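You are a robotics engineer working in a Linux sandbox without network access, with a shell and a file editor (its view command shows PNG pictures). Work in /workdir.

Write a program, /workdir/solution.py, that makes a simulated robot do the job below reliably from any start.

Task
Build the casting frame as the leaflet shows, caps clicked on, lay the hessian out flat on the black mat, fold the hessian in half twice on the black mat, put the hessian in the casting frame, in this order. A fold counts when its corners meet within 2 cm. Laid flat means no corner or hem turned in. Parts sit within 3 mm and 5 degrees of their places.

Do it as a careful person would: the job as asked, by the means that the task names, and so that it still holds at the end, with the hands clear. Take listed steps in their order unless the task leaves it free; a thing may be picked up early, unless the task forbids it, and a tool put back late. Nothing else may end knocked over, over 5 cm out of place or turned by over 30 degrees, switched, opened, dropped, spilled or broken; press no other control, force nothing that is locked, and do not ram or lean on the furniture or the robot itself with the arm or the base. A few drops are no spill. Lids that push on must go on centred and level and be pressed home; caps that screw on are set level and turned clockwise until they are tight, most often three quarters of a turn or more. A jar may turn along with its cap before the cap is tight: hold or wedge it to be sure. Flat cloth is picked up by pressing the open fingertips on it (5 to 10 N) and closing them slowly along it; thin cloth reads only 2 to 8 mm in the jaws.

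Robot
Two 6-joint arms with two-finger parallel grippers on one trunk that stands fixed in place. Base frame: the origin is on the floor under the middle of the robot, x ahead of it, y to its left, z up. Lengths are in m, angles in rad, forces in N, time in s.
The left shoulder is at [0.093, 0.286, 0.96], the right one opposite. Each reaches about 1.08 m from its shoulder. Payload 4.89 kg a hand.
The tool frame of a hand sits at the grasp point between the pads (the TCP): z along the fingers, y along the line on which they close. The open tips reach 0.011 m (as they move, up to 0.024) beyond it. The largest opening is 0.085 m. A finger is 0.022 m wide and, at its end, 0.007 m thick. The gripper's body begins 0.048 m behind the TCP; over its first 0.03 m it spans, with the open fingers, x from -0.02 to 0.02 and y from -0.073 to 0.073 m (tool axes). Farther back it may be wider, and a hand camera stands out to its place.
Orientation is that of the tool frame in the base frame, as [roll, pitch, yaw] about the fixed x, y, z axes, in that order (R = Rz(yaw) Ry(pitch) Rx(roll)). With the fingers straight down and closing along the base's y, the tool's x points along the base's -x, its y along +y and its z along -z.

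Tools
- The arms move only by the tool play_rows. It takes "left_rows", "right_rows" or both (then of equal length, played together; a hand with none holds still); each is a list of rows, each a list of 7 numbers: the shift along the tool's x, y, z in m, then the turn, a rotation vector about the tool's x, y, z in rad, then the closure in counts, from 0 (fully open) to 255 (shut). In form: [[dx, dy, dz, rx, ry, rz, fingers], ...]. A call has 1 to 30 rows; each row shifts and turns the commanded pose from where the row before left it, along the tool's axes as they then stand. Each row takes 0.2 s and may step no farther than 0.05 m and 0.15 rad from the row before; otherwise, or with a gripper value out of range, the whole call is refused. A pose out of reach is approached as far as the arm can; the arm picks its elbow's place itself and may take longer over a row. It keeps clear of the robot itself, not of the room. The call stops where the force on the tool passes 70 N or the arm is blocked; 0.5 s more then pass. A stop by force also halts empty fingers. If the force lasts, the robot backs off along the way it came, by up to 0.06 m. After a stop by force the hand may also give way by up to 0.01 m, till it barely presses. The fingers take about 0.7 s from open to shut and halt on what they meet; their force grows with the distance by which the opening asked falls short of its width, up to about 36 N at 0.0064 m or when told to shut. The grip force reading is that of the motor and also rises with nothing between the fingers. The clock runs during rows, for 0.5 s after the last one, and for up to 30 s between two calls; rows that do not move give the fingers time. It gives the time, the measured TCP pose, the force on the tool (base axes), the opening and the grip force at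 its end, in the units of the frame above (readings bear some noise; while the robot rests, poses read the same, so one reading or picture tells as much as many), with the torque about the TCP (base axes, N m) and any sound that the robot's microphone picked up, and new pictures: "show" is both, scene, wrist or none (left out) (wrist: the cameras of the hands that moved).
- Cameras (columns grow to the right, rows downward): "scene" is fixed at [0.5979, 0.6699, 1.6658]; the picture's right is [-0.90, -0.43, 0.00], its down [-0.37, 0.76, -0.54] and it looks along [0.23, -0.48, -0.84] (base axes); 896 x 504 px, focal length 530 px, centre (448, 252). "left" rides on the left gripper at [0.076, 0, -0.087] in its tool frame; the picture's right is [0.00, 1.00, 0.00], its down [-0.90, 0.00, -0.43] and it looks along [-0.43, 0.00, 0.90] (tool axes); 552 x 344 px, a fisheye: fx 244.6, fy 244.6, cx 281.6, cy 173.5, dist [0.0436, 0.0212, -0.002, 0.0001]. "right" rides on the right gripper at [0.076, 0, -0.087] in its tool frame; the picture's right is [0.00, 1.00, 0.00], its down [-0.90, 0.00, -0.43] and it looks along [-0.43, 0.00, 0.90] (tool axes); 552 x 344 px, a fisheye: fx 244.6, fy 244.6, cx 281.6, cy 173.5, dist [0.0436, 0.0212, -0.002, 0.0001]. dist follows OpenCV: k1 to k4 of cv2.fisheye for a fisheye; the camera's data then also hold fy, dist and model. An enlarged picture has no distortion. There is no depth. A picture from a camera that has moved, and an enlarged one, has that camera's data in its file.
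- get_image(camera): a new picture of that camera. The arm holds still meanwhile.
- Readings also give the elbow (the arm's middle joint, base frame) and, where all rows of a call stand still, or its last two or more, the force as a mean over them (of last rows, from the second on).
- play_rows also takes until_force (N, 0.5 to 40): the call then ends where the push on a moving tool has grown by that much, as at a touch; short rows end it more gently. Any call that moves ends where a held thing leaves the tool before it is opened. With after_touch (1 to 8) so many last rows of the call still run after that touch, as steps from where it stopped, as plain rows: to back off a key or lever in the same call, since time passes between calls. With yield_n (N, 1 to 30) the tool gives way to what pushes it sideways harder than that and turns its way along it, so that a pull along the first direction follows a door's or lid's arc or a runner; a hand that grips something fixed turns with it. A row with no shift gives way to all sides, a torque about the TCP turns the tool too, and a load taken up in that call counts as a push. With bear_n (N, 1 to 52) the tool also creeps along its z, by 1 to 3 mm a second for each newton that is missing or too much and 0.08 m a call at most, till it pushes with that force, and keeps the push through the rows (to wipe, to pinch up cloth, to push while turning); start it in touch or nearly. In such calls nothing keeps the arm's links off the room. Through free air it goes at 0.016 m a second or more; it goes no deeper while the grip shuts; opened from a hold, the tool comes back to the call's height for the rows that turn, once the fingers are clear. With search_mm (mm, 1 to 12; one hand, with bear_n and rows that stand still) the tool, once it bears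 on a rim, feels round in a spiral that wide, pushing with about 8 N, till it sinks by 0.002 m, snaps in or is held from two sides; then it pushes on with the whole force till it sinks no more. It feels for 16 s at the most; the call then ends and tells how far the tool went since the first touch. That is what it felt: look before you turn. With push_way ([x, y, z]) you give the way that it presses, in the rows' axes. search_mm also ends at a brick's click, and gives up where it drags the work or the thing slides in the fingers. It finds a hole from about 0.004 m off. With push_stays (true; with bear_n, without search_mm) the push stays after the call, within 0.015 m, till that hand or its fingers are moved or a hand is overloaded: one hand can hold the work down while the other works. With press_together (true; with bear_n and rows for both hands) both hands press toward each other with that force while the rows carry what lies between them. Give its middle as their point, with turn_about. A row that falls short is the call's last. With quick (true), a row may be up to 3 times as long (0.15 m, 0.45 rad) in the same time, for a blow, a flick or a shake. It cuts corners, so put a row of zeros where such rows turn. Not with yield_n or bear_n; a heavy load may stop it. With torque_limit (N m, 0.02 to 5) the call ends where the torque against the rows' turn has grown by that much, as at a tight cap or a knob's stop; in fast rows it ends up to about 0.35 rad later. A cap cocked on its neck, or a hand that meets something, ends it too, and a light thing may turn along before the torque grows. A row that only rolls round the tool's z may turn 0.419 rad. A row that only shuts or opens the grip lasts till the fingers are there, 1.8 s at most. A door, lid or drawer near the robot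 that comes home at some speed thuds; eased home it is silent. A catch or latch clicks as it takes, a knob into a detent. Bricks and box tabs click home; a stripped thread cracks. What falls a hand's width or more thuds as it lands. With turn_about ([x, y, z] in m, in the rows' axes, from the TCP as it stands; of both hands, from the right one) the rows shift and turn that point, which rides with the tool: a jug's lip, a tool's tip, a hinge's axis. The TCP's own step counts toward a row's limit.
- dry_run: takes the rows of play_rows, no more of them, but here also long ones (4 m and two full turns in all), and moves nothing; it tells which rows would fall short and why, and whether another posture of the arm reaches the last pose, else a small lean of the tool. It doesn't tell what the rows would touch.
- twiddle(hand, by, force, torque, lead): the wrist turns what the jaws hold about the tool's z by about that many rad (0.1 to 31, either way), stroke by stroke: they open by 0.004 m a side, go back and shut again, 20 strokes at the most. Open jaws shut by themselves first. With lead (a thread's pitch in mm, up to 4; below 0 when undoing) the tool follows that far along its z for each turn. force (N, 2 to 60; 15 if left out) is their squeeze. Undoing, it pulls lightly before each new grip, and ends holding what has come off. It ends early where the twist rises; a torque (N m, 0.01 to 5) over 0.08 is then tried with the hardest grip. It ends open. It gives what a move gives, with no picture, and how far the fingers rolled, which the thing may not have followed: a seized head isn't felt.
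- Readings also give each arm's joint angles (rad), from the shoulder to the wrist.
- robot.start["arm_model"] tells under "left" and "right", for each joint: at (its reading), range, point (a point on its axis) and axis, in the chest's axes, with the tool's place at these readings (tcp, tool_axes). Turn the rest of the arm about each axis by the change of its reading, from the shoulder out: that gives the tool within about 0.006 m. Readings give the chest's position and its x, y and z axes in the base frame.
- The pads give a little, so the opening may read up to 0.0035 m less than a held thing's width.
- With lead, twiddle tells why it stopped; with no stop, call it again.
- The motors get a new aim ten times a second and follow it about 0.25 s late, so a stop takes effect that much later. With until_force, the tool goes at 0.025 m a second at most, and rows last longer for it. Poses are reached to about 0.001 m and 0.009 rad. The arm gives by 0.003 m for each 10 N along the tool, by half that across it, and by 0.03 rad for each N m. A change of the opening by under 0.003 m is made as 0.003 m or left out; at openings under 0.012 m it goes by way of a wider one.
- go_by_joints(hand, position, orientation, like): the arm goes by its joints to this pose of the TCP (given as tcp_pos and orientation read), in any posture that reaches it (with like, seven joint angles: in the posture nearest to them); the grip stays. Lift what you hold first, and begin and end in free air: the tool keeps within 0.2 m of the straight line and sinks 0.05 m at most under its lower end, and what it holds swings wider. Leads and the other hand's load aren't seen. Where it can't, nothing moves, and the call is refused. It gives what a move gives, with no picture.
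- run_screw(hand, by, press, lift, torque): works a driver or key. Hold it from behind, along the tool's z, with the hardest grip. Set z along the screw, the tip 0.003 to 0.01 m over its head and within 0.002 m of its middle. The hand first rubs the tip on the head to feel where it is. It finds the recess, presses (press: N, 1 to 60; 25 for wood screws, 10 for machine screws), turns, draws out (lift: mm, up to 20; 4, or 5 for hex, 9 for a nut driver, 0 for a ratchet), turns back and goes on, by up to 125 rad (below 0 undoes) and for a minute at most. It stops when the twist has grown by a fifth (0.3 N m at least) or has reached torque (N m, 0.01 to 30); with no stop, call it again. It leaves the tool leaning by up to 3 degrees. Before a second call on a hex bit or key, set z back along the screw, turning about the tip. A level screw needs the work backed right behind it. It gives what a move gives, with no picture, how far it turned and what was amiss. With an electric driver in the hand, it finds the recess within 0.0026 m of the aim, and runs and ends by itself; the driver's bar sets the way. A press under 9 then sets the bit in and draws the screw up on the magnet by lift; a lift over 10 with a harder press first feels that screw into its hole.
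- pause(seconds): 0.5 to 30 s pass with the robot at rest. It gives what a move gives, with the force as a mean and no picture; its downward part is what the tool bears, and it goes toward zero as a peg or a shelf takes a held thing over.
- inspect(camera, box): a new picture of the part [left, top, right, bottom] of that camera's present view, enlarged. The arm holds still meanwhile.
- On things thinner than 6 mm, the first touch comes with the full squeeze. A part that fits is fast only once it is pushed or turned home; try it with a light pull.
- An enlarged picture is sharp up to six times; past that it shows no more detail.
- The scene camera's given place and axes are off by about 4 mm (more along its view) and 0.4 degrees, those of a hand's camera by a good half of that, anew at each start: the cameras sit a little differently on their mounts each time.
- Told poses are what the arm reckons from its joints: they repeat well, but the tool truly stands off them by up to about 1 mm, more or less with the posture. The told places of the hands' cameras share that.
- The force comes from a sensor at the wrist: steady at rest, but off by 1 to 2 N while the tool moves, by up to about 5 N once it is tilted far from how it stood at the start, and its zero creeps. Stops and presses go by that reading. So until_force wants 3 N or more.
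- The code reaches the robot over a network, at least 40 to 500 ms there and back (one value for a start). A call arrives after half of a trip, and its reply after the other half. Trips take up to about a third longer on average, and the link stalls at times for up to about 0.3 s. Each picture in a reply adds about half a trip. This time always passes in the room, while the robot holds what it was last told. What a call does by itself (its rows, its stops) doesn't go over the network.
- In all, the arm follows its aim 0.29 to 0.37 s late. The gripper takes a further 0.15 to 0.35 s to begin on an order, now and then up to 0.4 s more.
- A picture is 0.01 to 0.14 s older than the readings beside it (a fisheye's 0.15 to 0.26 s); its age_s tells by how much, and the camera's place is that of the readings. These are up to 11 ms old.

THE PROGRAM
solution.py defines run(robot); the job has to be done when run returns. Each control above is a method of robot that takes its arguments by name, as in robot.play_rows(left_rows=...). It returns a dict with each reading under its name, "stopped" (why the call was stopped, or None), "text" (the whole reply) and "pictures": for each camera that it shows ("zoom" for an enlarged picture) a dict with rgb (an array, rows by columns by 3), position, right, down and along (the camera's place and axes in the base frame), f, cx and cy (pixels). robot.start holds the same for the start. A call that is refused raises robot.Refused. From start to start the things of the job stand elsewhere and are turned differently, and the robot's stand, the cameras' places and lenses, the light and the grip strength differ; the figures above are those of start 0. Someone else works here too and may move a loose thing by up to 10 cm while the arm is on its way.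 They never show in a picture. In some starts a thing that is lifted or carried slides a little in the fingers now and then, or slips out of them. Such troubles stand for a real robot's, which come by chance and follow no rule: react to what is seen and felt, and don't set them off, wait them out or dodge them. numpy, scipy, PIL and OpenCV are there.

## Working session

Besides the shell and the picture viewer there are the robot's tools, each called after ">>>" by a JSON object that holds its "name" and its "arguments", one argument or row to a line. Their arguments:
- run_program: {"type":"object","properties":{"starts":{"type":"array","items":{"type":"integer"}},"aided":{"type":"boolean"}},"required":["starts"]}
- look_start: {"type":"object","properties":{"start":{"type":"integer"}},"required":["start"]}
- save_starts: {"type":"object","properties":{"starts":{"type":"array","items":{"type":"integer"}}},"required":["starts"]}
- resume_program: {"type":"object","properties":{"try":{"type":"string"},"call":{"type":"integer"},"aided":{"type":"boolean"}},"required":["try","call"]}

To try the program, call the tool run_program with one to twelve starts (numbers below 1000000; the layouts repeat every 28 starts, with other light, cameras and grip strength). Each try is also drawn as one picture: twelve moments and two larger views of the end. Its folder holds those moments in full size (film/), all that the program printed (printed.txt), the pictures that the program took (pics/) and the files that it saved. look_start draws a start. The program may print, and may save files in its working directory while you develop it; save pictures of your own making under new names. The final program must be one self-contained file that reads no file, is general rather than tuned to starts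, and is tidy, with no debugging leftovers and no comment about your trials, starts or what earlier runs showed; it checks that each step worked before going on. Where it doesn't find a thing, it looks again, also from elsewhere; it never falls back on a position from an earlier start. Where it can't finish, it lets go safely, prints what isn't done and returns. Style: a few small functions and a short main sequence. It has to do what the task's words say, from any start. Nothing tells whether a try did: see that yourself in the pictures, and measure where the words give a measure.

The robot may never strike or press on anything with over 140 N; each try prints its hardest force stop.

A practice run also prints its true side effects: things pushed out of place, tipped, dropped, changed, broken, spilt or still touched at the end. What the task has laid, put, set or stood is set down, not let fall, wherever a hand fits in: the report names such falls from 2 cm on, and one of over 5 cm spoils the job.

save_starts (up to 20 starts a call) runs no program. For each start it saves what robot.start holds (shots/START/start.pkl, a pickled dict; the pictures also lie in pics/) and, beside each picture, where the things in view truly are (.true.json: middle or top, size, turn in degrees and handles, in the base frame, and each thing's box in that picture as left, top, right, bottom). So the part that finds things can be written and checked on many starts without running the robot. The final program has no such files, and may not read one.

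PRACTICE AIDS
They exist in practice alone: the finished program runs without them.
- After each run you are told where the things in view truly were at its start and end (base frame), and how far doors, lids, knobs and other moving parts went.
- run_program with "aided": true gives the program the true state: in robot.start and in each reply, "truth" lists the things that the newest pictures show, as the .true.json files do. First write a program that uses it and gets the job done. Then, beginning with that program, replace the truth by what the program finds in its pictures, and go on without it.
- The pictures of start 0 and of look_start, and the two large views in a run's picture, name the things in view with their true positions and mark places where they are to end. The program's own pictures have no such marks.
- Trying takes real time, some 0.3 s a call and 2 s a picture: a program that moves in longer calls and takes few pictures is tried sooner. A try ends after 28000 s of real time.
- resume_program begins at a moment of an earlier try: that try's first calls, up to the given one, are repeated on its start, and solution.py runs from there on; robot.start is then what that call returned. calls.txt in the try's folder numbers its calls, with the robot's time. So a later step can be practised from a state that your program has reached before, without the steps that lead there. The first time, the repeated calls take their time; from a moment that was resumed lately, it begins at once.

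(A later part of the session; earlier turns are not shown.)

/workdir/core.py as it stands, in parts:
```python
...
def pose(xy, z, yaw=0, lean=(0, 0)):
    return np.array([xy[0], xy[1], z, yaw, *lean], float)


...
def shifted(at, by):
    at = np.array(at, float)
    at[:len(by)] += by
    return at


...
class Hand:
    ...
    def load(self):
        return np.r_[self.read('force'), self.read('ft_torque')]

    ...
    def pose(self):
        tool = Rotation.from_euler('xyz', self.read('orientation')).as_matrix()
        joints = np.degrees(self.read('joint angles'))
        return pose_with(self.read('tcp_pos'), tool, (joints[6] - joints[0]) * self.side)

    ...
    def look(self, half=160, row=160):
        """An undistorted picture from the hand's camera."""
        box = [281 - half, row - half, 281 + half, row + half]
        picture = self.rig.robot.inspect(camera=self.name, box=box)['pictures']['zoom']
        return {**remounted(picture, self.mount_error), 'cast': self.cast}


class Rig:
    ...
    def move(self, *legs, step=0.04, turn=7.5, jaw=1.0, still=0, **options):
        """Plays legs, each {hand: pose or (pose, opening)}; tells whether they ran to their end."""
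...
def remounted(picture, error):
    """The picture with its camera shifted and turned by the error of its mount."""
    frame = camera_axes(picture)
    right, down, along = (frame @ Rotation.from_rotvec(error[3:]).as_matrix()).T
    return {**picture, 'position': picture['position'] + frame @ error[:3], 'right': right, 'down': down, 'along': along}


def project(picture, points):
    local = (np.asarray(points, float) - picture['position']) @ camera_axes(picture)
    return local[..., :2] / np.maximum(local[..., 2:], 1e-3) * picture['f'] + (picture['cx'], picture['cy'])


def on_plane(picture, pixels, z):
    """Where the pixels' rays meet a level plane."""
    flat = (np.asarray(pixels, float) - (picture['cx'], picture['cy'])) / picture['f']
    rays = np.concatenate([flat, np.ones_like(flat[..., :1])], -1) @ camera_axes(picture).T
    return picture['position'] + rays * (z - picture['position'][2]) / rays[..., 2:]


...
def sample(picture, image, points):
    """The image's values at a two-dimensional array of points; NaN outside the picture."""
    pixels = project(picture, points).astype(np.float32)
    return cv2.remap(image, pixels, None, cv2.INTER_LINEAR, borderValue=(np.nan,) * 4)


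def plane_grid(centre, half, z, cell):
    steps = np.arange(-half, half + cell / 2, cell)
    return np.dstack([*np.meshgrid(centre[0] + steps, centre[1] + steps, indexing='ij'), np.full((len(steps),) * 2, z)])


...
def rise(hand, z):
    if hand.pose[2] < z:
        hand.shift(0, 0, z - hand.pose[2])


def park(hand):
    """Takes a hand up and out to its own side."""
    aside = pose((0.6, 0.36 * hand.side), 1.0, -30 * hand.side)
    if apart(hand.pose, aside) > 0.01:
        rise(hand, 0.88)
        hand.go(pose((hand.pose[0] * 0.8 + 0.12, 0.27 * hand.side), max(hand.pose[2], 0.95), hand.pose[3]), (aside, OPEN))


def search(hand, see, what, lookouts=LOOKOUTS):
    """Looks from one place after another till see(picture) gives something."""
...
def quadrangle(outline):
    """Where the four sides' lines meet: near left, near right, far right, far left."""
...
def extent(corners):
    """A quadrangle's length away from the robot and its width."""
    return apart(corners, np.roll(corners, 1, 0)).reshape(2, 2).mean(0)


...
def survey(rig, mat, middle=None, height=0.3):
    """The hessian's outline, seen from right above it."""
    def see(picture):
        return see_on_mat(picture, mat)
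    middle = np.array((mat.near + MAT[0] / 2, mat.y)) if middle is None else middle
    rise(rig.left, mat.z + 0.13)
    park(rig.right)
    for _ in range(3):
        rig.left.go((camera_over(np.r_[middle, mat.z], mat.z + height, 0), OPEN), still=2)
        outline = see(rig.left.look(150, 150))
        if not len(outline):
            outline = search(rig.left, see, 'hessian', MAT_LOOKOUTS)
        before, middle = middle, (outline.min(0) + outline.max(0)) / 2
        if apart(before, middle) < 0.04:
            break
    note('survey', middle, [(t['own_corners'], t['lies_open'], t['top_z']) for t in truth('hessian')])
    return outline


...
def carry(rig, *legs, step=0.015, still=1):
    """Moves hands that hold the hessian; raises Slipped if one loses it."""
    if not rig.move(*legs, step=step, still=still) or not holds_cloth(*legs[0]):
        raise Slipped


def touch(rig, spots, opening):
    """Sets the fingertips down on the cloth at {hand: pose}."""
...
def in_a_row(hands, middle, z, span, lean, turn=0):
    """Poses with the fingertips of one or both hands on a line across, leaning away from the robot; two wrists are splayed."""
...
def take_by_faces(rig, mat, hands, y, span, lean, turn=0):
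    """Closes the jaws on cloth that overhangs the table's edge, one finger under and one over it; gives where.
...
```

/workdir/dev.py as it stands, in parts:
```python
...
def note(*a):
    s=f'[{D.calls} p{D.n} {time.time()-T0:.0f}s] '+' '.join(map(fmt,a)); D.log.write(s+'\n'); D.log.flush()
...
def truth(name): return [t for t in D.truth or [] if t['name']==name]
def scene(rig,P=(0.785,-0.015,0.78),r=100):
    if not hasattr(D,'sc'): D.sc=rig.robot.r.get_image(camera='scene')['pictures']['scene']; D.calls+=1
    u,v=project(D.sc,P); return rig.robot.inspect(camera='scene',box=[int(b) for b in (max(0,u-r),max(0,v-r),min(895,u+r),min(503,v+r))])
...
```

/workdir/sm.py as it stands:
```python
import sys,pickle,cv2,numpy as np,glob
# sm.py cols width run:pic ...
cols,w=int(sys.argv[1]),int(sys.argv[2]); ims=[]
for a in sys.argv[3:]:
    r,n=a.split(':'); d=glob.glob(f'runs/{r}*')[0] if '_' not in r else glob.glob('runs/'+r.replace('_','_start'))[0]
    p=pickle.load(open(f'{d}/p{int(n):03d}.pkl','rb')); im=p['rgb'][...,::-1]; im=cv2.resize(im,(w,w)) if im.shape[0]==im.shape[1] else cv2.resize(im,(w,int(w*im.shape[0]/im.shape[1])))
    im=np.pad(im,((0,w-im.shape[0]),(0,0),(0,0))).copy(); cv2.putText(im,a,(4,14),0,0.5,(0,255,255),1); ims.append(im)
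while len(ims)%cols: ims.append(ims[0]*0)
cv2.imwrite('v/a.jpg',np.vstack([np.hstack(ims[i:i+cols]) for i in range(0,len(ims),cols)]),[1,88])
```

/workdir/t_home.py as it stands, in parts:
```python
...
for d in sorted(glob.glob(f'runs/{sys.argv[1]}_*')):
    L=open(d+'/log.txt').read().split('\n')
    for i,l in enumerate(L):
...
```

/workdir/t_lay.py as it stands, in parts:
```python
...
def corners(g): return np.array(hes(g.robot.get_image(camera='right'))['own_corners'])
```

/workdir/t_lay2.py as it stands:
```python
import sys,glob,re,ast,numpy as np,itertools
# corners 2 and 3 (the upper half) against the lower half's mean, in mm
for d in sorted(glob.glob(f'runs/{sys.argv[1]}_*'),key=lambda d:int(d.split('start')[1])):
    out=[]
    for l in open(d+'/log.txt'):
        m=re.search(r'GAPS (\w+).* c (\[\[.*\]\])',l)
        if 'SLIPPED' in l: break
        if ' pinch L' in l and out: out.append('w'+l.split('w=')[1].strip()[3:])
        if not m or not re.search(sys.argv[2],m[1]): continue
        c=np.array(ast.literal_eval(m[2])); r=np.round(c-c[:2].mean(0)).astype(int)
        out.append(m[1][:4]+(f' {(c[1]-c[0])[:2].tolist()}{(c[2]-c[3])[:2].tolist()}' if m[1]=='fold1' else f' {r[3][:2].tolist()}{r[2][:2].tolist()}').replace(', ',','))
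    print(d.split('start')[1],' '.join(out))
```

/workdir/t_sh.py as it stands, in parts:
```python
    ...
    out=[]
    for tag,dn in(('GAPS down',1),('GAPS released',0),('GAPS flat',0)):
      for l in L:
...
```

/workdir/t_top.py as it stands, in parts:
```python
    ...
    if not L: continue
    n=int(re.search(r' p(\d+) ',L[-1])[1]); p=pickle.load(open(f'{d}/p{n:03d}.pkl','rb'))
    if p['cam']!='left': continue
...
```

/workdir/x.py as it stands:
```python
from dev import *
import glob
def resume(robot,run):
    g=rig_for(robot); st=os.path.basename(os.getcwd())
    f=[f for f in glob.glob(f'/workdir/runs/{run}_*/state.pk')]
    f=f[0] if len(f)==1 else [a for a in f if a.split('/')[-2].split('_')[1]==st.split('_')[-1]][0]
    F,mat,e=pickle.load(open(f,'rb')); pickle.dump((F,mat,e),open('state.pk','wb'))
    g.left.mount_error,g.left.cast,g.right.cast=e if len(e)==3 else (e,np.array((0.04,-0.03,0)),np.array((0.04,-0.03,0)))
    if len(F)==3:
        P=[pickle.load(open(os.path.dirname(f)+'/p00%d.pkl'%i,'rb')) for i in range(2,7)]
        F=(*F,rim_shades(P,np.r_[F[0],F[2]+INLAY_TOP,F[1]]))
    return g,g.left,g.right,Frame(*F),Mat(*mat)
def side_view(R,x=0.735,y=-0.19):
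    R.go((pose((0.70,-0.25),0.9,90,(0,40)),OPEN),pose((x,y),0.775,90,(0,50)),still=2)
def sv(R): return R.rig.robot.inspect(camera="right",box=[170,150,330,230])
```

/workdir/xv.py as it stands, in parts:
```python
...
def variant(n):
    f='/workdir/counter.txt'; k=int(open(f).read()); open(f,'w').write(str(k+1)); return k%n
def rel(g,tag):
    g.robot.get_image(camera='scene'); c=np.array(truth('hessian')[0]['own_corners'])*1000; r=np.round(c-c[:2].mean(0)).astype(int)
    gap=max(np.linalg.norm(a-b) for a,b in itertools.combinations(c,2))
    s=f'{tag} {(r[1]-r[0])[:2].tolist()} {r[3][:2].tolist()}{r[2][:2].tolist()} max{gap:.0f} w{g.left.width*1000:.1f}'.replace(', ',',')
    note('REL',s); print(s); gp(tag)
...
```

```bash
cd /workdir && for r in 113 114 115 120 121 122 123 124; do echo "== $r"; python3 t_lay2.py $r 'fold2|pinched|released|frame' | awk 'NF>2'; done 2>&1 | cut -c1-150
```

```text
== 113
116 fold [0,8][-8,10] w051 pinc [6,9][0,9] rele [-6,4][-7,-2] fram [-5,40][-5,36]
== 114
== 115
106 fold [4,5][4,4] w044 pinc [9,5][8,4] rele [-6,2][-8,-2] fram [3,2][4,0]
111 fold [3,4][-2,4] w049 pinc [6,4][1,6] rele [-3,4][-5,-2] fram [4,4][4,-2]
114 fold [5,6][-1,4] w04 pinc [6,6][0,6] rele [-8,1][-8,-6] fram [4,4][6,-4]
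116 fold [5,6][2,4] w02 w023 w02
117 fold [7,1][5,-4] w053 pinc [12,2][11,-3] rele [-3,4][1,2] fram [6,4][10,2]
118 fold [7,2][4,2] w059 pinc [12,2][10,2] rele [0,5][0,2] fram [6,6][8,3]
119 fold [2,3][0,5] w052 pinc [6,4][4,6] rele [-3,3][-6,1] fram [5,4][5,0]
== 120
116 fold [5,6][2,4] w02 pinc [9,4][8,4] rele [-3,2][-8,-10]
== 121
116 fold [5,6][2,4] w02 pinc [8,5][4,5] rele [-4,4][-8,-4]
== 122
116 fold [5,6][2,4] w02 pinc [6,6][2,6] rele [-6,3][-14,-11]
== 123
120 fold [9,8][4,9] w064 pinc [10,7][3,8] rele [-9,0][-12,-12] fram [4,2][0,-10]
121 fold [-4,13][-8,11] w043 pinc [-2,14][-26,26] rele [-15,-2][-33,-36]
122 fold [6,11][-2,13] w047 pinc [8,10][2,12] rele [-10,1][-12,-4] fram [3,4][2,-2]
123 fold [4,8][-2,8] w047 pinc [8,8][2,8] rele [-7,2][-8,-4] fram [2,3][2,-3]
124 fold [2,8][-5,-20] w048 pinc [6,10][1,-18] rele [-8,0][19,-10] fram [-3,0][21,-4]
126 fold [2,8][-5,11] w052 pinc [8,9][2,12] rele [-7,2][-10,-4] fram [6,4][4,-2]
127 fold [4,6][1,6] w053 pinc [8,6][6,5] rele [-4,2][-6,-2] fram [4,3][4,-2]
== 124
124 fold [4,1][0,0] w044 pinc [10,1][8,0] rele [-4,1][-3,-2] fram [10,2][12,0]
125 fold [2,6][-2,7] w064 pinc [4,6][-8,12] rele [-12,-1][-20,-18] fram [2,0][-6,-18]
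128 fold [10,-2][2,-2] w052 pinc [14,-2][8,-2] rele [2,6][1,-1] fram [12,8][14,0]
129 fold [3,8][-3,7] w049 pinc [8,9][2,8] rele [-7,2][-7,-4] fram [0,4][4,-4]
130 fold [6,3][2,4] w048 pinc [11,5][7,5] rele [-4,4][-6,0] fram [6,5][6,1]
131 fold [8,-2][6,0] w051 pinc [6,0][6,0] rele [-2,6][-2,8] fram [12,8][14,10]
```

```bash
cd /workdir && cat > t_rel.py <<'E'
import sys,glob,re,pickle,cv2,numpy as np
sys.path.insert(0,'/workdir'); from core import *
ims=[]
for s in '126_start133 126_start137 126_start139 123_start121 124_start125 123_start124 123_start120 126_start135 126_start140 126_start142 124_start131 123_start127'.split():
    d='runs/'+s
    L=[l for l in open(d+'/log.txt') if 'GAPS released' in l]
    n=int(re.search(r' p(\d+) ',L[0])[1]); p=pickle.load(open(f'{d}/p{n:03d}.pkl','rb'))
    p=remounted(p,p['err']); c=np.array([t for t in p['truth'] if t['name']=='hessian'][0]['own_corners'])
    print(s,np.round(c[:,2]*1000))
    g=plane_grid((0.64,c[0,1]-0.055),0.09,0.748,0.00045)
    im=np.nan_to_num(sample(p,p['rgb'].astype(np.float32),g)); im=np.uint8(np.clip(im*190/np.percentile(im[...,0],85),0,255))[...,::-1].copy()
    for i,col in ((1,(255,0,0)),(0,(255,255,0)),(3,(0,255,0)),(2,(0,0,255))):
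        q=on_plane(p,project(p,c[i]),0.748); ij=((q-g[0,0])/0.00045)[:2]; cv2.circle(im,(int(ij[1]),int(ij[0])),2,col,-1)
    cv2.putText(im,s,(4,395),0,0.5,(0,255,255),1); ims.append(im)
cv2.imwrite('v/a.jpg',np.vstack([np.hstack(ims[i:i+4]) for i in range(0,len(ims),4)]),[1,90])
E
python3 t_rel.py
```

```text
126_start133 [724. 724. 726. 737.]
126_start137 [731. 729. 747. 746.]
126_start139 [732. 732. 738. 747.]
123_start121 [740. 738. 731. 749.]
124_start125 [725. 725. 729. 739.]
123_start124 [741. 739. 748. 751.]
123_start120 [731. 731. 750. 750.]
126_start135 [738. 737. 752. 749.]
126_start140 [740. 739. 753. 748.]
126_start142 [740. 739. 752. 748.]
124_start131 [732. 731. 750. 745.]
123_start127 [740. 739. 752. 747.]
```

View /workdir/v/a.jpg

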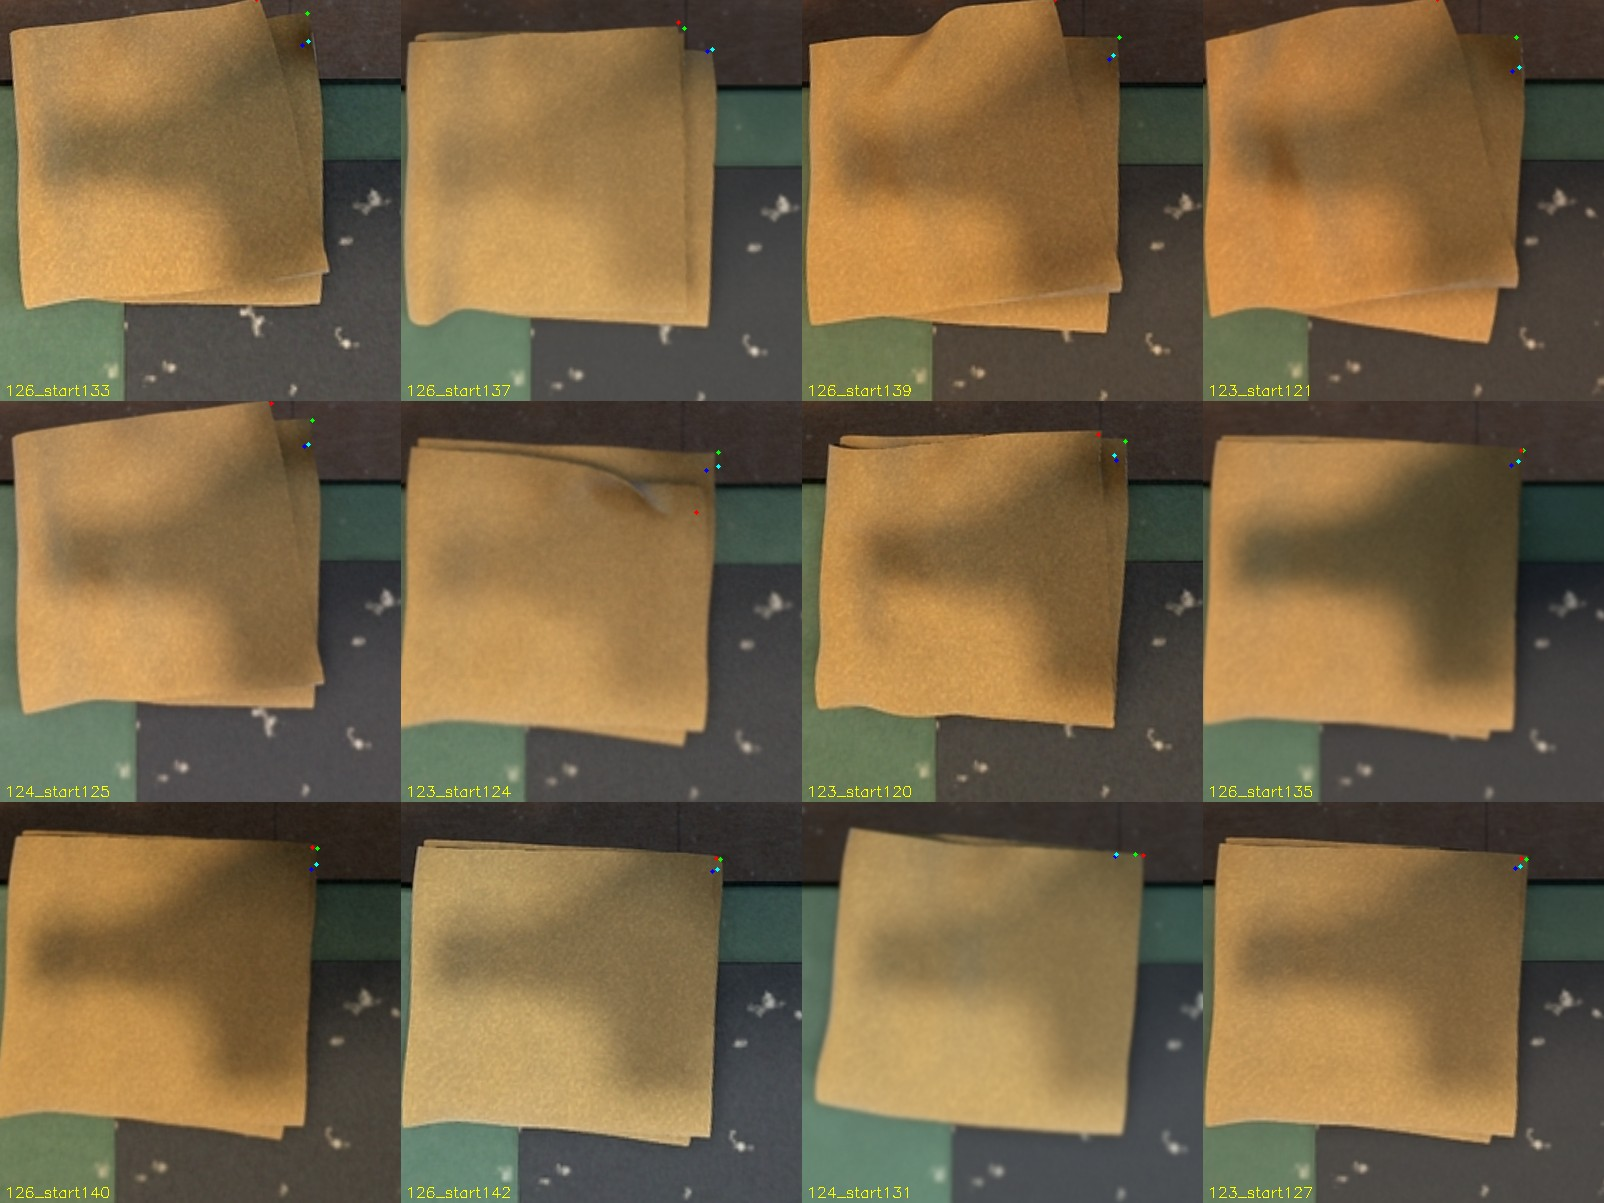

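```bash
cd /workdir && ls -d runs/12[7-9]* runs/13* | tr '\n' ' '; tail -3 runs/129_*/calls.txt | cut -c1-150; grep -h REL runs/129_*/log.txt; for s in 126_start133 126_start137 126_start139 123_start121; do grep -h 'GAPS released\|GAPS pinched' runs/$s/log.txt | cut -c1-40; done; cat e_cloth_pin.py | sed -n '/def take_fold/,/^def slide/p' | head -40
```

```text
runs/127_start116 runs/128_start116 runs/129_start116 runs/130_start116 runs/131_start116 runs/132_start125 runs/132_start134 runs/132_start138 runs/132_start144 132 271.0 s play_rows
133 271.1 s inspect
134 271.3 s get_image
[4 p2 4s] REL fold2 [2,-4] [5,6][2,4] max14 w85.0
[9 p3 16s] REL stroked [2,-4] [10,6][8,4] max17 w55.4
[20 p5 44s] REL pinched [0,-4] [12,6][10,4] max16 w3.1
[22 p6 65s] REL dragged [4,0] [-2,6][-16,-16] max28 w2.0
[28 p8 73s] REL released [4,0] [-2,6][-16,-16] max27 w84.6
[451 p46 742s] GAPS pinched 01:4 02:18 0
[458 p48 771s] GAPS released 01:3 02:33 
[437 p42 706s] GAPS pinched 01:2 02:15 0
[444 p44 734s] GAPS released 01:3 02:28 
[459 p50 719s] GAPS pinched 01:4 02:25 0
[466 p52 753s] GAPS released 01:2 02:40 
[437 p44 814s] GAPS pinched 01:4 02:37 0
[444 p46 856s] GAPS released 01:4 02:49 
def take_fold(rig, mat, corners):
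    """Pinches the packet at the middle of its last fold, while the left hand keeps its layers from shifting."""
    left, right = rig.left, rig.right
    for _ in range(TRIES):
        corners = see_packet(rig, mat, corners.mean(0), extent(corners))
        fold, inward = corners[:2].mean(0), bearing(corners[0] - corners[1]) - 90
        spot = backed(pose(corners[3] + 0.037 * unit(corners[1] - corners[3]), mat.z + 0.002, -90, (0, -20)), TIP)
        touch(rig, {left: spot}, 0)
        left.go(None, still=3, bear_n=6, push_stays=True)
        right.go(pose(fold - (0, 0.1), mat.z + 0.14, inward - 90))
        held = pinch_edge(right, mat, fold, inward, inward - 90, FOLD_GRIP)
        left.go(backed(spot, 0.07), shifted(backed(spot, 0.12), (-0.05, 0.1)))
        if held:
            return
        right.grip(0.025)
    raise Slipped


def slide_to_edge(rig, mat, corners):
```

```bash
cd /workdir && echo 0 > counter.txt && cat > solution.py <<'E'
import sys; sys.path.insert(0,'/workdir')
from xv import *
def run(robot):
    g,L,R,F,mat=resume(robot,'115'); v=variant(9); print('variant',v)
    rel(g,'start'); park(L)
    for k in range(2):
        c=np.array(truth('hessian')[0]['own_corners'])
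        by=(c[3]-c[2])[:2]*np.array((0.5,1.0))
        if np.linalg.norm(by)<0.006: break
        spot=np.array((mat.edge+0.016,c[2,1]-0.014))
        force,step=((3,0.003),(1.2,0.003),(3,0.012))[v%3]
        touch(g,{R:pose(spot,mat.z+TIP,90)},0); note('t',R)
        R.go(shifted(R.pose,by),step=step,still=1,bear_n=force); note('d',R)
        rise(R,mat.z+0.07); rel(g,f'pulled {np.round(by*1000)}')
    park(R); survey(g,mat,np.array((0.64,c[0,1]-0.06)),0.19)
E
```

```text
(no output)
```

>>> {"name": "resume_program", "arguments": {
  "try": "129_start116",
  "call": 134,
  "aided": true
}}

```text
start 116: the program ran to its end; ended at 299 s after 16 calls; force stops 0; side effects: none; picture: runs/133_start116/film.png
truly, at the start (base frame, m): long fence middle [0.937, 0.266, 0.759], turned -89.0 degrees; short fence middle [0.994, 0.053, 0.758], turned -89.0 degrees; long fence middle [1.011, 0.34, 0.758], turned -80.0 degrees; short fence middle [1.046, 0.035, 0.758], turned -92.0 degrees; pin cap middle [0.717, 0.454, 0.749], turned 26.0 degrees; pin cap middle [0.734, 0.499, 0.749], turned -10.0 degrees; pin cap middle [0.688, 0.491, 0.749], turned -3.0 degrees; pin cap middle [0.872, 0.452, 0.749], turned 25.0 degrees; hessian middle [0.782, -0.016, 0.759], its own corners [[0.764, 0.093, 0.743], [0.796, -0.004, 0.743], [0.867, -0.114, 0.743], [0.679, -0.031, 0.743]], 35% lying open; black mat top [0.785, -0.015, 0.742], turned -90.0 degrees; casting frame top [0.77, 0.305, 0.761], turned -90.0 degrees; red peg middle [0.79, -0.26, 0.748], turned -95.0 degrees
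truly, at the end (base frame, m): long fence middle [0.937, 0.266, 0.759], turned -89.0 degrees; short fence middle [0.994, 0.053, 0.758], turned -89.0 degrees; long fence middle [1.011, 0.34, 0.758], turned -80.0 degrees; short fence middle [1.046, 0.035, 0.758], turned -92.0 degrees; pin cap middle [0.717, 0.454, 0.749], turned 26.0 degrees; pin cap middle [0.734, 0.499, 0.749], turned -10.0 degrees; pin cap middle [0.688, 0.491, 0.749], turned -3.0 degrees; pin cap middle [0.872, 0.452, 0.749], turned 25.0 degrees; hessian middle [0.627, -0.151, 0.746], its own corners [[0.592, -0.074, 0.743], [0.598, -0.076, 0.741], [0.579, -0.077, 0.751], [0.593, -0.064, 0.745]], 27% lying open; black mat top [0.785, -0.015, 0.742], turned -90.0 degrees; casting frame top [0.77, 0.305, 0.761], turned -90.0 degrees; red peg middle [0.79, -0.26, 0.748], turned -95.0 degrees; yellow peg middle [0.85, -0.26, 0.748], turned -86.0 degrees; grey t-shirt middle [0.894, -0.53, 0.742], its own corners (two of the hem, then the upper outer ends) [[0.634, -0.712, 0.742], [0.634, -0.348, 0.743], [1.021, -0.255, 0.743], [1.021, -0.805, 0.743]], the middle of its top edge [1.118, -0.53, 0.742], 100% lying open; blue tin middle [1.03, -0.17, 0.757], turned -90.0 degrees
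variant 0
start [4,0] [-2,6][-16,-16] max27 w84.6
pulled [ 7. 22.] [4,0] [-2,7][-16,-11] max24 w84.6
pulled [ 8. 18.] [6,-2] [-2,11][-16,-2] max21 w84.6
```

```bash
cd /workdir; cut -c1-200 runs/133*/log.txt; python3 sm.py 2 500 129:8 133:$(ls runs/133*/p*.pkl | wc -l | awk '{print $1-1}')
```

```text
[1 p1 73s] REL start [4,0] [-2,6][-16,-16] max27 w84.6
[1 p1 73s] GAPS start 01:4 02:24 03:13 12:26 13:13 23:26 c [[577, -110, 738], [581, -109, 739], [563, -125, 751], [577, -103, 750]] 0.2700 0.7650
[4 p1 79s] t R[ 0.6062 -0.1384  0.7689][89.8  0.   0.3] F[-1.0, -0.5, 2.1] T[0.02, -0.06, 0.01] w=0.0
[5 p1 86s] d R[ 0.6126 -0.1167  0.7688][89.8  0.   0.2] F[-1.7, -1.8, 3.7] T[0.0, -0.05, 0.01] w=0.0
[7 p2 90s] REL pulled [ 7. 22.] [4,0] [-2,7][-16,-11] max24 w84.6
[7 p2 90s] GAPS pulled [ 7. 22.] 01:5 02:20 03:9 12:24 13:10 23:23 c [[585, -87, 741], [590, -87, 741], [571, -98, 751], [586, -80, 748]] 0.2700 0.7640
[9 p2 94s] t R[ 0.6059 -0.1119  0.769 ][90.3 -0.  -0.3] F[-0.7, -0.2, 2.6] T[0.01, -0.06, -0.01] w=0.0
[10 p2 102s] d R[ 0.6132 -0.0939  0.7691][90.3 -0.1 -0.5] F[-1.3, -2.0, 3.6] T[-0.04, -0.06, -0.03] w=0.0
[12 p3 105s] REL pulled [ 8. 18.] [6,-2] [-2,11][-16,-2] max21 w84.6
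[12 p3 105s] GAPS pulled [ 8. 18.] 01:6 02:15 03:10 12:21 13:13 23:20 c [[592, -74, 743], [598, -76, 741], [579, -77, 751], [593, -64, 745]] 0.2700 0.7620
[16 p4 111s] survey [ 0.6289 -0.1508] [([[0.592, -0.074, 0.743], [0.598, -0.076, 0.741], [0.579, -0.077, 0.751], [0.593, -0.064, 0.745]], 0.27, 0.762)]
```

View /workdir/v/a.jpg

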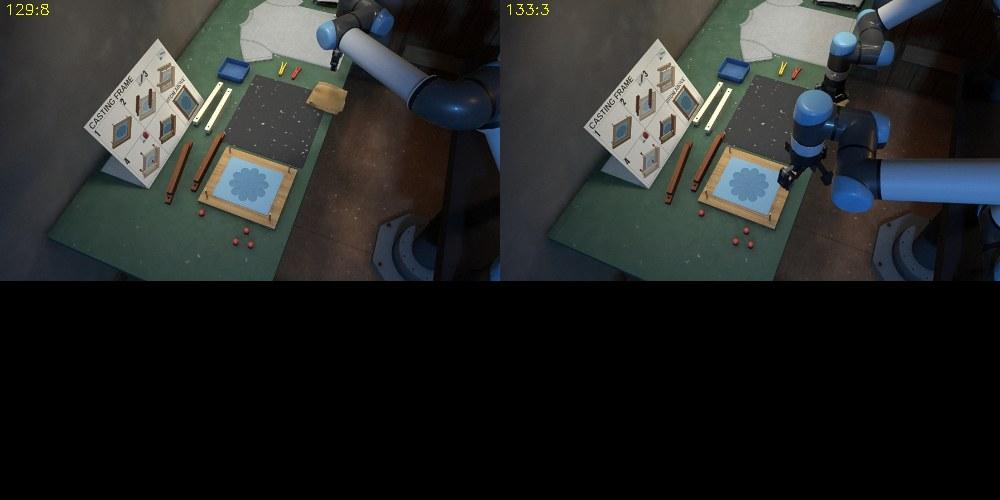

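```bash
cd /workdir && grep -h 'GAPS fold1\|oblong\|faces' runs/115_start116/log.txt | cut -c1-260 | tail -6; sed -n '78,92p' runs/115_start116/calls.txt | tr '\n' ';'
echo 0 > counter.txt; cat > solution.py <<'E'
import sys; sys.path.insert(0,'/workdir')
from xv import *
def run(robot):
    g,L,R,F,mat=resume(robot,'115'); v=variant(9); print('variant',v)
    rig=g; corners=quadrangle(survey(g,mat,np.array((mat.edge+0.11,mat.y)),0.26)); note('strip',corners); gp('strip')
    far, span, hands = corners[2:].mean(0), extent(corners)[1] - 0.036, (L,R)
    start = take_by_faces(rig, mat, hands, corners[:2, 1].mean(), span, 68)
    depth=start[0]-far[0]+0.276; note('depth',depth); G(g,'held')
    end=np.array((mat.near-0.012,start[1]))
    def held(x,z,lean=0): return in_a_row(hands,end+(x,0),mat.z+z,span,lean)
    carry(rig,*[held(*a) for a in ((-0.02,0.04,60),(0.01,0.15,25),(0.02,0.25,0),(-0.02,0.29,0))],step=0.015,still=5); G(g,'hang')
    carry(rig,*[held(*a) for a in ((-0.02,0.27),(0.04,0.243),(0.112,0.2))],step=0.012); G(g,'touched')
    carry(rig,*[held(*a) for a in ((0.155,0.15),(0.16,0.12))],step=0.012); G(g,'half')
    carry(rig,*[held(*a) for a in ((0.115,0.105,15),(0.07,0.08,35),(0.035,0.045,50),(depth,0.018,55))],step=0.012); rel(g,'down'); scene(g,(0.68,start[1],0.75),70)
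    rig.move({hand: (None, 0.014) for hand in hands}, still=2)
    rig.move(held(depth-0.035,0.016,55),held(depth-0.06,0.09,40),step=0.008); rel(g,'open')
    o=survey(g,mat,end+(0.06,0),0.19); note(quadrangle(o))
E
```

```text
[87 p16 437s] GAPS fold1 01:2 23:9 c [[846, 22, 744], [847, 20, 743], [578, 26, 728], [571, 26, 734]] 0.5100 0.7560
[90 p16 455s] faces L[0.5606 0.0184 0.7517][-97.7  67.1 -14.9] F[-0.8, 1.1, 0.9] T[0.02, -0.11, -0.15] w=0.0023 R[ 0.5602 -0.0867  0.7523][98.1 66.6 15.4] F[-0.3, -1.3, -0.7] T[0.01, -0.06, 0.13] w=0.0023
[102 p18 522s] oblong [[ 0.7098  0.0347] [ 0.7215 -0.1041] [ 0.8526 -0.1061] [ 0.8513  0.0281]] [0.1364 0.1367] 1.0050 0.0051 0.0063
[109 p19 542s] oblong [[ 0.7105  0.0316] [ 0.7147 -0.1023] [ 0.8535 -0.1073] [ 0.8496  0.0303]] [0.139  0.1358] 0.9966 0.0048 0.0023
[119 p20 587s] oblong [[ 0.712   0.0294] [ 0.7386 -0.097 ] [ 0.854  -0.1127] [ 0.856   0.0333]] [0.1303 0.1375] 0.9980 0.0103 0.0055
[129 p21 628s] oblong [[ 0.7242  0.0297] [ 0.7485 -0.0797] [ 0.8576 -0.1194] [ 0.8617  0.0408]] [0.127  0.1362] 1.0020 0.0196 0.0033
78 172.1 s play_rows;79 176.0 s play_rows;80 178.3 s play_rows;81 180.2 s play_rows;82 182.3 s play_rows;83 183.2 s play_rows;84 184.2 s play_rows;85 186.9 s play_rows;86 189.0 s play_rows;87 189.1 s inspect;88 193.7 s play_rows;89 195.4 s play_rows;90 199.1 s play_rows;91 205.8 s play_rows;92 206.7 s play_rows;
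```

>>> {"name": "resume_program", "arguments": {
  "try": "115_start116",
  "call": 87,
  "aided": true
}}

```text
start 116: the program ran to its end; ended at 236 s after 25 calls; force stops 0; side effects: none; picture: runs/134_start116/film.png
truly, at the start (base frame, m): long fence middle [0.937, 0.266, 0.759], turned -89.0 degrees; short fence middle [0.994, 0.053, 0.758], turned -89.0 degrees; long fence middle [1.011, 0.34, 0.758], turned -80.0 degrees; short fence middle [1.046, 0.035, 0.758], turned -92.0 degrees; pin cap middle [0.717, 0.454, 0.749], turned 26.0 degrees; pin cap middle [0.734, 0.499, 0.749], turned -10.0 degrees; pin cap middle [0.688, 0.491, 0.749], turned -3.0 degrees; pin cap middle [0.872, 0.452, 0.749], turned 25.0 degrees; hessian middle [0.782, -0.016, 0.759], its own corners [[0.764, 0.093, 0.743], [0.796, -0.004, 0.743], [0.867, -0.114, 0.743], [0.679, -0.031, 0.743]], 35% lying open; black mat top [0.785, -0.015, 0.742], turned -90.0 degrees; casting frame top [0.77, 0.305, 0.761], turned -90.0 degrees; red peg middle [0.79, -0.26, 0.748], turned -95.0 degrees
truly, at the end (base frame, m): long fence middle [0.937, 0.266, 0.759], turned -89.0 degrees; short fence middle [0.994, 0.053, 0.758], turned -89.0 degrees; long fence middle [1.011, 0.34, 0.758], turned -80.0 degrees; short fence middle [1.046, 0.035, 0.758], turned -92.0 degrees; pin cap middle [0.717, 0.454, 0.749], turned 26.0 degrees; pin cap middle [0.734, 0.499, 0.749], turned -10.0 degrees; pin cap middle [0.688, 0.491, 0.749], turned -3.0 degrees; pin cap middle [0.872, 0.452, 0.749], turned 25.0 degrees; hessian middle [0.673, -0.037, 0.747], its own corners [[0.607, 0.014, 0.742], [0.603, 0.008, 0.742], [0.609, 0.026, 0.741], [0.608, 0.026, 0.745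]], 27% lying open; black mat top [0.785, -0.015, 0.742], turned -90.0 degrees; casting frame top [0.77, 0.305, 0.761], turned -90.0 degrees; red peg middle [0.79, -0.26, 0.748], turned -95.0 degrees; yellow peg middle [0.85, -0.26, 0.748], turned -86.0 degrees; grey t-shirt middle [0.894, -0.53, 0.742], its own corners (two of the hem, then the upper outer ends) [[0.634, -0.712, 0.742], [0.634, -0.348, 0.743], [1.021, -0.255, 0.743], [1.021, -0.805, 0.743]], the middle of its top edge [1.118, -0.53, 0.742], 100% lying open; blue tin middle [1.03, -0.17, 0.757], turned -90.0 degrees
variant 0
down [-4,-6] [6,15][9,16] max34 w2.3
open [-4,-6] [3,15][4,15] max19 w14.4
```

```bash
cd /workdir; d=$(ls -d runs/* | tail -1); grep -v 'REL\|oblong' $d/log.txt | cut -c1-200; n=$(ls $d/p*.pkl | wc -l); python3 sm.py 2 500 134:$((n-2)) 134:$n
```

```text
[2 p1 2s] survey [ 0.7059 -0.0392] [([[0.846, 0.022, 0.744], [0.847, 0.02, 0.743], [0.578, 0.026, 0.728], [0.571, 0.026, 0.734]], 0.51, 0.756)]
[2 p1 2s] strip [[ 0.5673  0.0317] [ 0.5686 -0.099 ] [ 0.845  -0.1065] [ 0.8466  0.0234]]
[2 p1 2s] GAPS strip 01:2 23:9 c [[846, 22, 744], [847, 20, 743], [578, 26, 728], [571, 26, 734]] 0.5100 0.7560
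[6 p1 15s] faces L[0.5593 0.0182 0.7528][-98.2  66.9 -15.4] F[-1.2, 1.5, 0.4] T[-0.01, -0.02, -0.17] w=0.0023 R[ 0.5593 -0.0852  0.7521][97.9 66.9 15.2] F[-0.7, -1.0, -1.2] T[-0.02, -0.04, 0.1] w=0.00
[6 p1 15s] depth 0.0107
[7 p2 16s] GAPS held 01:3 23:5 c [[845, 23, 744], [846, 20, 743], [572, 26, 747], [567, 26, 749]] 0.5100 0.7570
[9 p3 35s] GAPS hang 01:10 23:2 c [[590, 14, 767], [580, 14, 766], [592, 26, 1042], [592, 26, 1045]] 0.0600 1.0480
[11 p4 45s] GAPS touched 01:10 23:3 c [[607, 14, 742], [599, 7, 741], [723, 26, 952], [724, 25, 955]] 0.2300 0.9570
[13 p5 52s] GAPS half 01:7 23:4 c [[607, 14, 741], [603, 8, 742], [771, 26, 872], [772, 26, 876]] 0.3200 0.8780
[15 p6 66s] GAPS down 01:7 02:29 03:30 12:33 13:34 23:4 c [[607, 14, 741], [603, 8, 741], [614, 27, 766], [611, 26, 769]] 0.2700 0.7740
[20 p8 75s] GAPS open 01:7 02:12 03:12 12:19 13:18 23:4 c [[607, 14, 742], [603, 8, 742], [609, 26, 741], [608, 26, 745]] 0.2700 0.7600
[25 p9 81s] survey [ 0.6765 -0.0421] [([[0.607, 0.014, 0.742], [0.603, 0.008, 0.742], [0.609, 0.026, 0.741], [0.608, 0.026, 0.745]], 0.27, 0.76)]
[25 p9 81s] [[ 0.6034  0.027 ] [ 0.6031 -0.1165] [ 0.7521 -0.1022] [ 0.7505  0.0309]]
```

View /workdir/v/a.jpg

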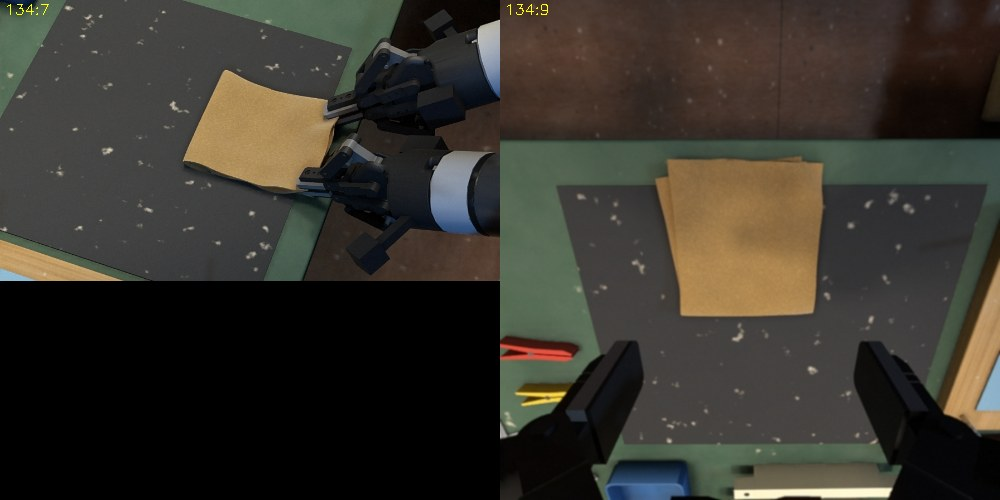

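```bash
cd /workdir && cat > solution.py <<'E'
import sys; sys.path.insert(0,'/workdir')
from xv import *
def run(robot):
    g,L,R,F,mat=resume(robot,'115'); v=variant(9); print('variant',v)
    rig=g; corners=quadrangle(survey(g,mat,np.array((mat.edge+0.11,mat.y)),0.26)); note('strip',corners); gp('strip')
    far, span, hands = corners[2:].mean(0), extent(corners)[1] - 0.036, (L,R)
    start = take_by_faces(rig, mat, hands, corners[:2, 1].mean(), span, 68)
    depth=start[0]-far[0]+0.276; note('depth',depth); G(g,'held')
    end=np.array((mat.near+0.014,start[1]))
    def held(x,z,lean=0): return in_a_row(hands,end+(x,0),mat.z+z,span,lean)
    carry(rig,*[held(*a) for a in ((-0.045,0.04,60),(-0.015,0.15,25),(0.0,0.25,0),(-0.02,0.29,0))],step=0.02,still=5); G(g,'hang')
    carry(rig,*[held(*a) for a in ((-0.02,0.27),(0.04,0.243),(0.112,0.2),(0.155,0.15),(0.16,0.12))],step=0.012); G(g,'half')
    L.look(172,172); R.look(172,172)
    c=np.array(truth('hessian')[0]['own_corners'])
    end=np.array((c[:2,0].mean()+0.010,start[1]+c[:2,1].mean()-c[2:,1].mean()))
    carry(rig,*[held(*a) for a in ((0.115,0.105,15),(0.07,0.08,35),(0.035,0.045,50),(depth,0.018,55))],step=0.012); rel(g,'down')
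    rig.move({hand: (None, 0.014) for hand in hands}, still=2)
    rig.move(held(depth-0.035,0.016,55),held(depth-0.06,0.09,40),step=0.008); rel(g,'open')
    o=survey(g,mat,end+(0.06,0),0.19); q=quadrangle(o); note(q)
    tip=o[np.argmin(o@(1,1))]; note('tip',tip)
    touch(g,{L:pose(tip+(-0.001,0.009),mat.z+TIP,-90)},0); note('t',L)
    L.go(None,still=3,bear_n=5); note('t',L)
    L.go(shifted(L.pose,np.array((-1,-0.9))*(tip[0]-mat.edge-0.006)),step=0.003,still=1,bear_n=5); note('d',L)
    rise(L,mat.z+0.05); rel(g,'drawn')
    o=survey(g,mat,end+(0.03,-0.03),0.19); q=quadrangle(o); note(q)
E
```

```text
(no output)
```

>>> {"name": "resume_program", "arguments": {
  "try": "115_start116",
  "call": 87,
  "aided": true
}}

```text
start 116: the program ran to its end; ended at 253 s after 34 calls; force stops 0; side effects: none; picture: runs/135_start116/film.png
truly, at the start (base frame, m): long fence middle [0.937, 0.266, 0.759], turned -89.0 degrees; short fence middle [0.994, 0.053, 0.758], turned -89.0 degrees; long fence middle [1.011, 0.34, 0.758], turned -80.0 degrees; short fence middle [1.046, 0.035, 0.758], turned -92.0 degrees; pin cap middle [0.717, 0.454, 0.749], turned 26.0 degrees; pin cap middle [0.734, 0.499, 0.749], turned -10.0 degrees; pin cap middle [0.688, 0.491, 0.749], turned -3.0 degrees; pin cap middle [0.872, 0.452, 0.749], turned 25.0 degrees; hessian middle [0.782, -0.016, 0.759], its own corners [[0.764, 0.093, 0.743], [0.796, -0.004, 0.743], [0.867, -0.114, 0.743], [0.679, -0.031, 0.743]], 35% lying open; black mat top [0.785, -0.015, 0.742], turned -90.0 degrees; casting frame top [0.77, 0.305, 0.761], turned -90.0 degrees; red peg middle [0.79, -0.26, 0.748], turned -95.0 degrees
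truly, at the end (base frame, m): long fence middle [0.937, 0.266, 0.759], turned -89.0 degrees; short fence middle [0.994, 0.053, 0.758], turned -89.0 degrees; long fence middle [1.011, 0.34, 0.758], turned -80.0 degrees; short fence middle [1.046, 0.035, 0.758], turned -92.0 degrees; pin cap middle [0.717, 0.454, 0.749], turned 26.0 degrees; pin cap middle [0.734, 0.499, 0.749], turned -10.0 degrees; pin cap middle [0.688, 0.491, 0.749], turned -3.0 degrees; pin cap middle [0.872, 0.452, 0.749], turned 25.0 degrees; hessian middle [0.692, -0.039, 0.747], its own corners [[0.63, 0.021, 0.743], [0.626, 0.016, 0.744], [0.628, 0.018, 0.745], [0.622, 0.013, 0.749]], 27% lying open; black mat top [0.785, -0.015, 0.742], turned -90.0 degrees; casting frame top [0.77, 0.305, 0.761], turned -90.0 degrees; red peg middle [0.79, -0.26, 0.748], turned -95.0 degrees; yellow peg middle [0.85, -0.26, 0.748], turned -86.0 degrees; blue tin middle [1.03, -0.17, 0.757], turned -90.0 degrees; grey t-shirt middle [0.894, -0.53, 0.742], its own corners (two of the hem, then the upper outer ends) [[0.634, -0.712, 0.742], [0.634, -0.348, 0.743], [1.021, -0.255, 0.743], [1.021, -0.805, 0.743]], the middle of its top edge [1.118, -0.53, 0.742], 100% lying open
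variant 1
down [-4,-4] [8,0][12,0] max27 w2.3
open [-4,-4] [4,0][5,0] max8 w14.4
drawn [-4,-4] [-6,-6][0,0] max13 w0.0
```

```bash
cd /workdir; d=$(ls -d runs/* | tail -1); grep -v 'REL\|oblong\|survey\|faces' $d/log.txt | cut -c1-200; python3 sm.py 4 400 135:5 135:6 135:9 135:11
```

```text
[2 p1 2s] strip [[ 0.5673  0.0317] [ 0.5686 -0.099 ] [ 0.845  -0.1065] [ 0.8466  0.0234]]
[2 p1 2s] GAPS strip 01:2 23:9 c [[846, 22, 744], [847, 20, 743], [578, 26, 728], [571, 26, 734]] 0.5100 0.7560
[6 p1 15s] depth 0.0107
[7 p2 16s] GAPS held 01:3 23:5 c [[845, 23, 744], [846, 20, 743], [572, 27, 747], [567, 26, 750]] 0.5100 0.7570
[9 p3 34s] GAPS hang 01:4 23:3 c [[621, 19, 767], [622, 15, 766], [616, 25, 1042], [617, 25, 1045]] 0.0500 1.0480
[11 p4 50s] GAPS half 01:6 23:3 c [[630, 21, 743], [626, 16, 744], [797, 25, 872], [798, 25, 875]] 0.3300 0.8770
[15 p7 68s] GAPS down 01:6 02:25 03:26 12:26 13:27 23:5 c [[630, 21, 743], [626, 16, 744], [640, 19, 766], [636, 19, 769]] 0.2700 0.7740
[18 p8 77s] GAPS open 01:6 02:5 03:6 12:8 13:8 23:2 c [[630, 21, 743], [626, 16, 744], [633, 19, 747], [632, 19, 749]] 0.2700 0.7590
[23 p9 82s] [[ 0.6217  0.0205] [ 0.6296 -0.111 ] [ 0.7706 -0.1056] [ 0.7706  0.028 ]]
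[23 p9 82s] tip [ 0.6306 -0.1067]
[25 p9 88s] t L[ 0.631  -0.098   0.7706][-90.    0.1   0.2] F[0.3, 0.1, 2.8] T[0.03, 0.1, -0.01] w=0.0
[26 p9 91s] t L[ 0.6309 -0.0979  0.7702][-90.    0.1   0.2] F[-0.3, 0.4, 4.8] T[0.05, 0.08, 0.0] w=0.0
[27 p9 98s] d L[ 0.5961 -0.1294  0.7641][-90.    0.2   0.1] F[3.1, 2.3, 5.7] T[-0.03, 0.08, 0.0] w=0.0
[29 p10 99s] GAPS drawn 01:6 02:4 03:12 12:3 13:7 23:8 c [[630, 21, 743], [626, 16, 744], [628, 18, 745], [622, 13, 749]] 0.2700 0.7610
[34 p12 105s] [[ 0.62    0.0207] [ 0.6258 -0.1107] [ 0.772  -0.1082] [ 0.7664  0.0262]]
```

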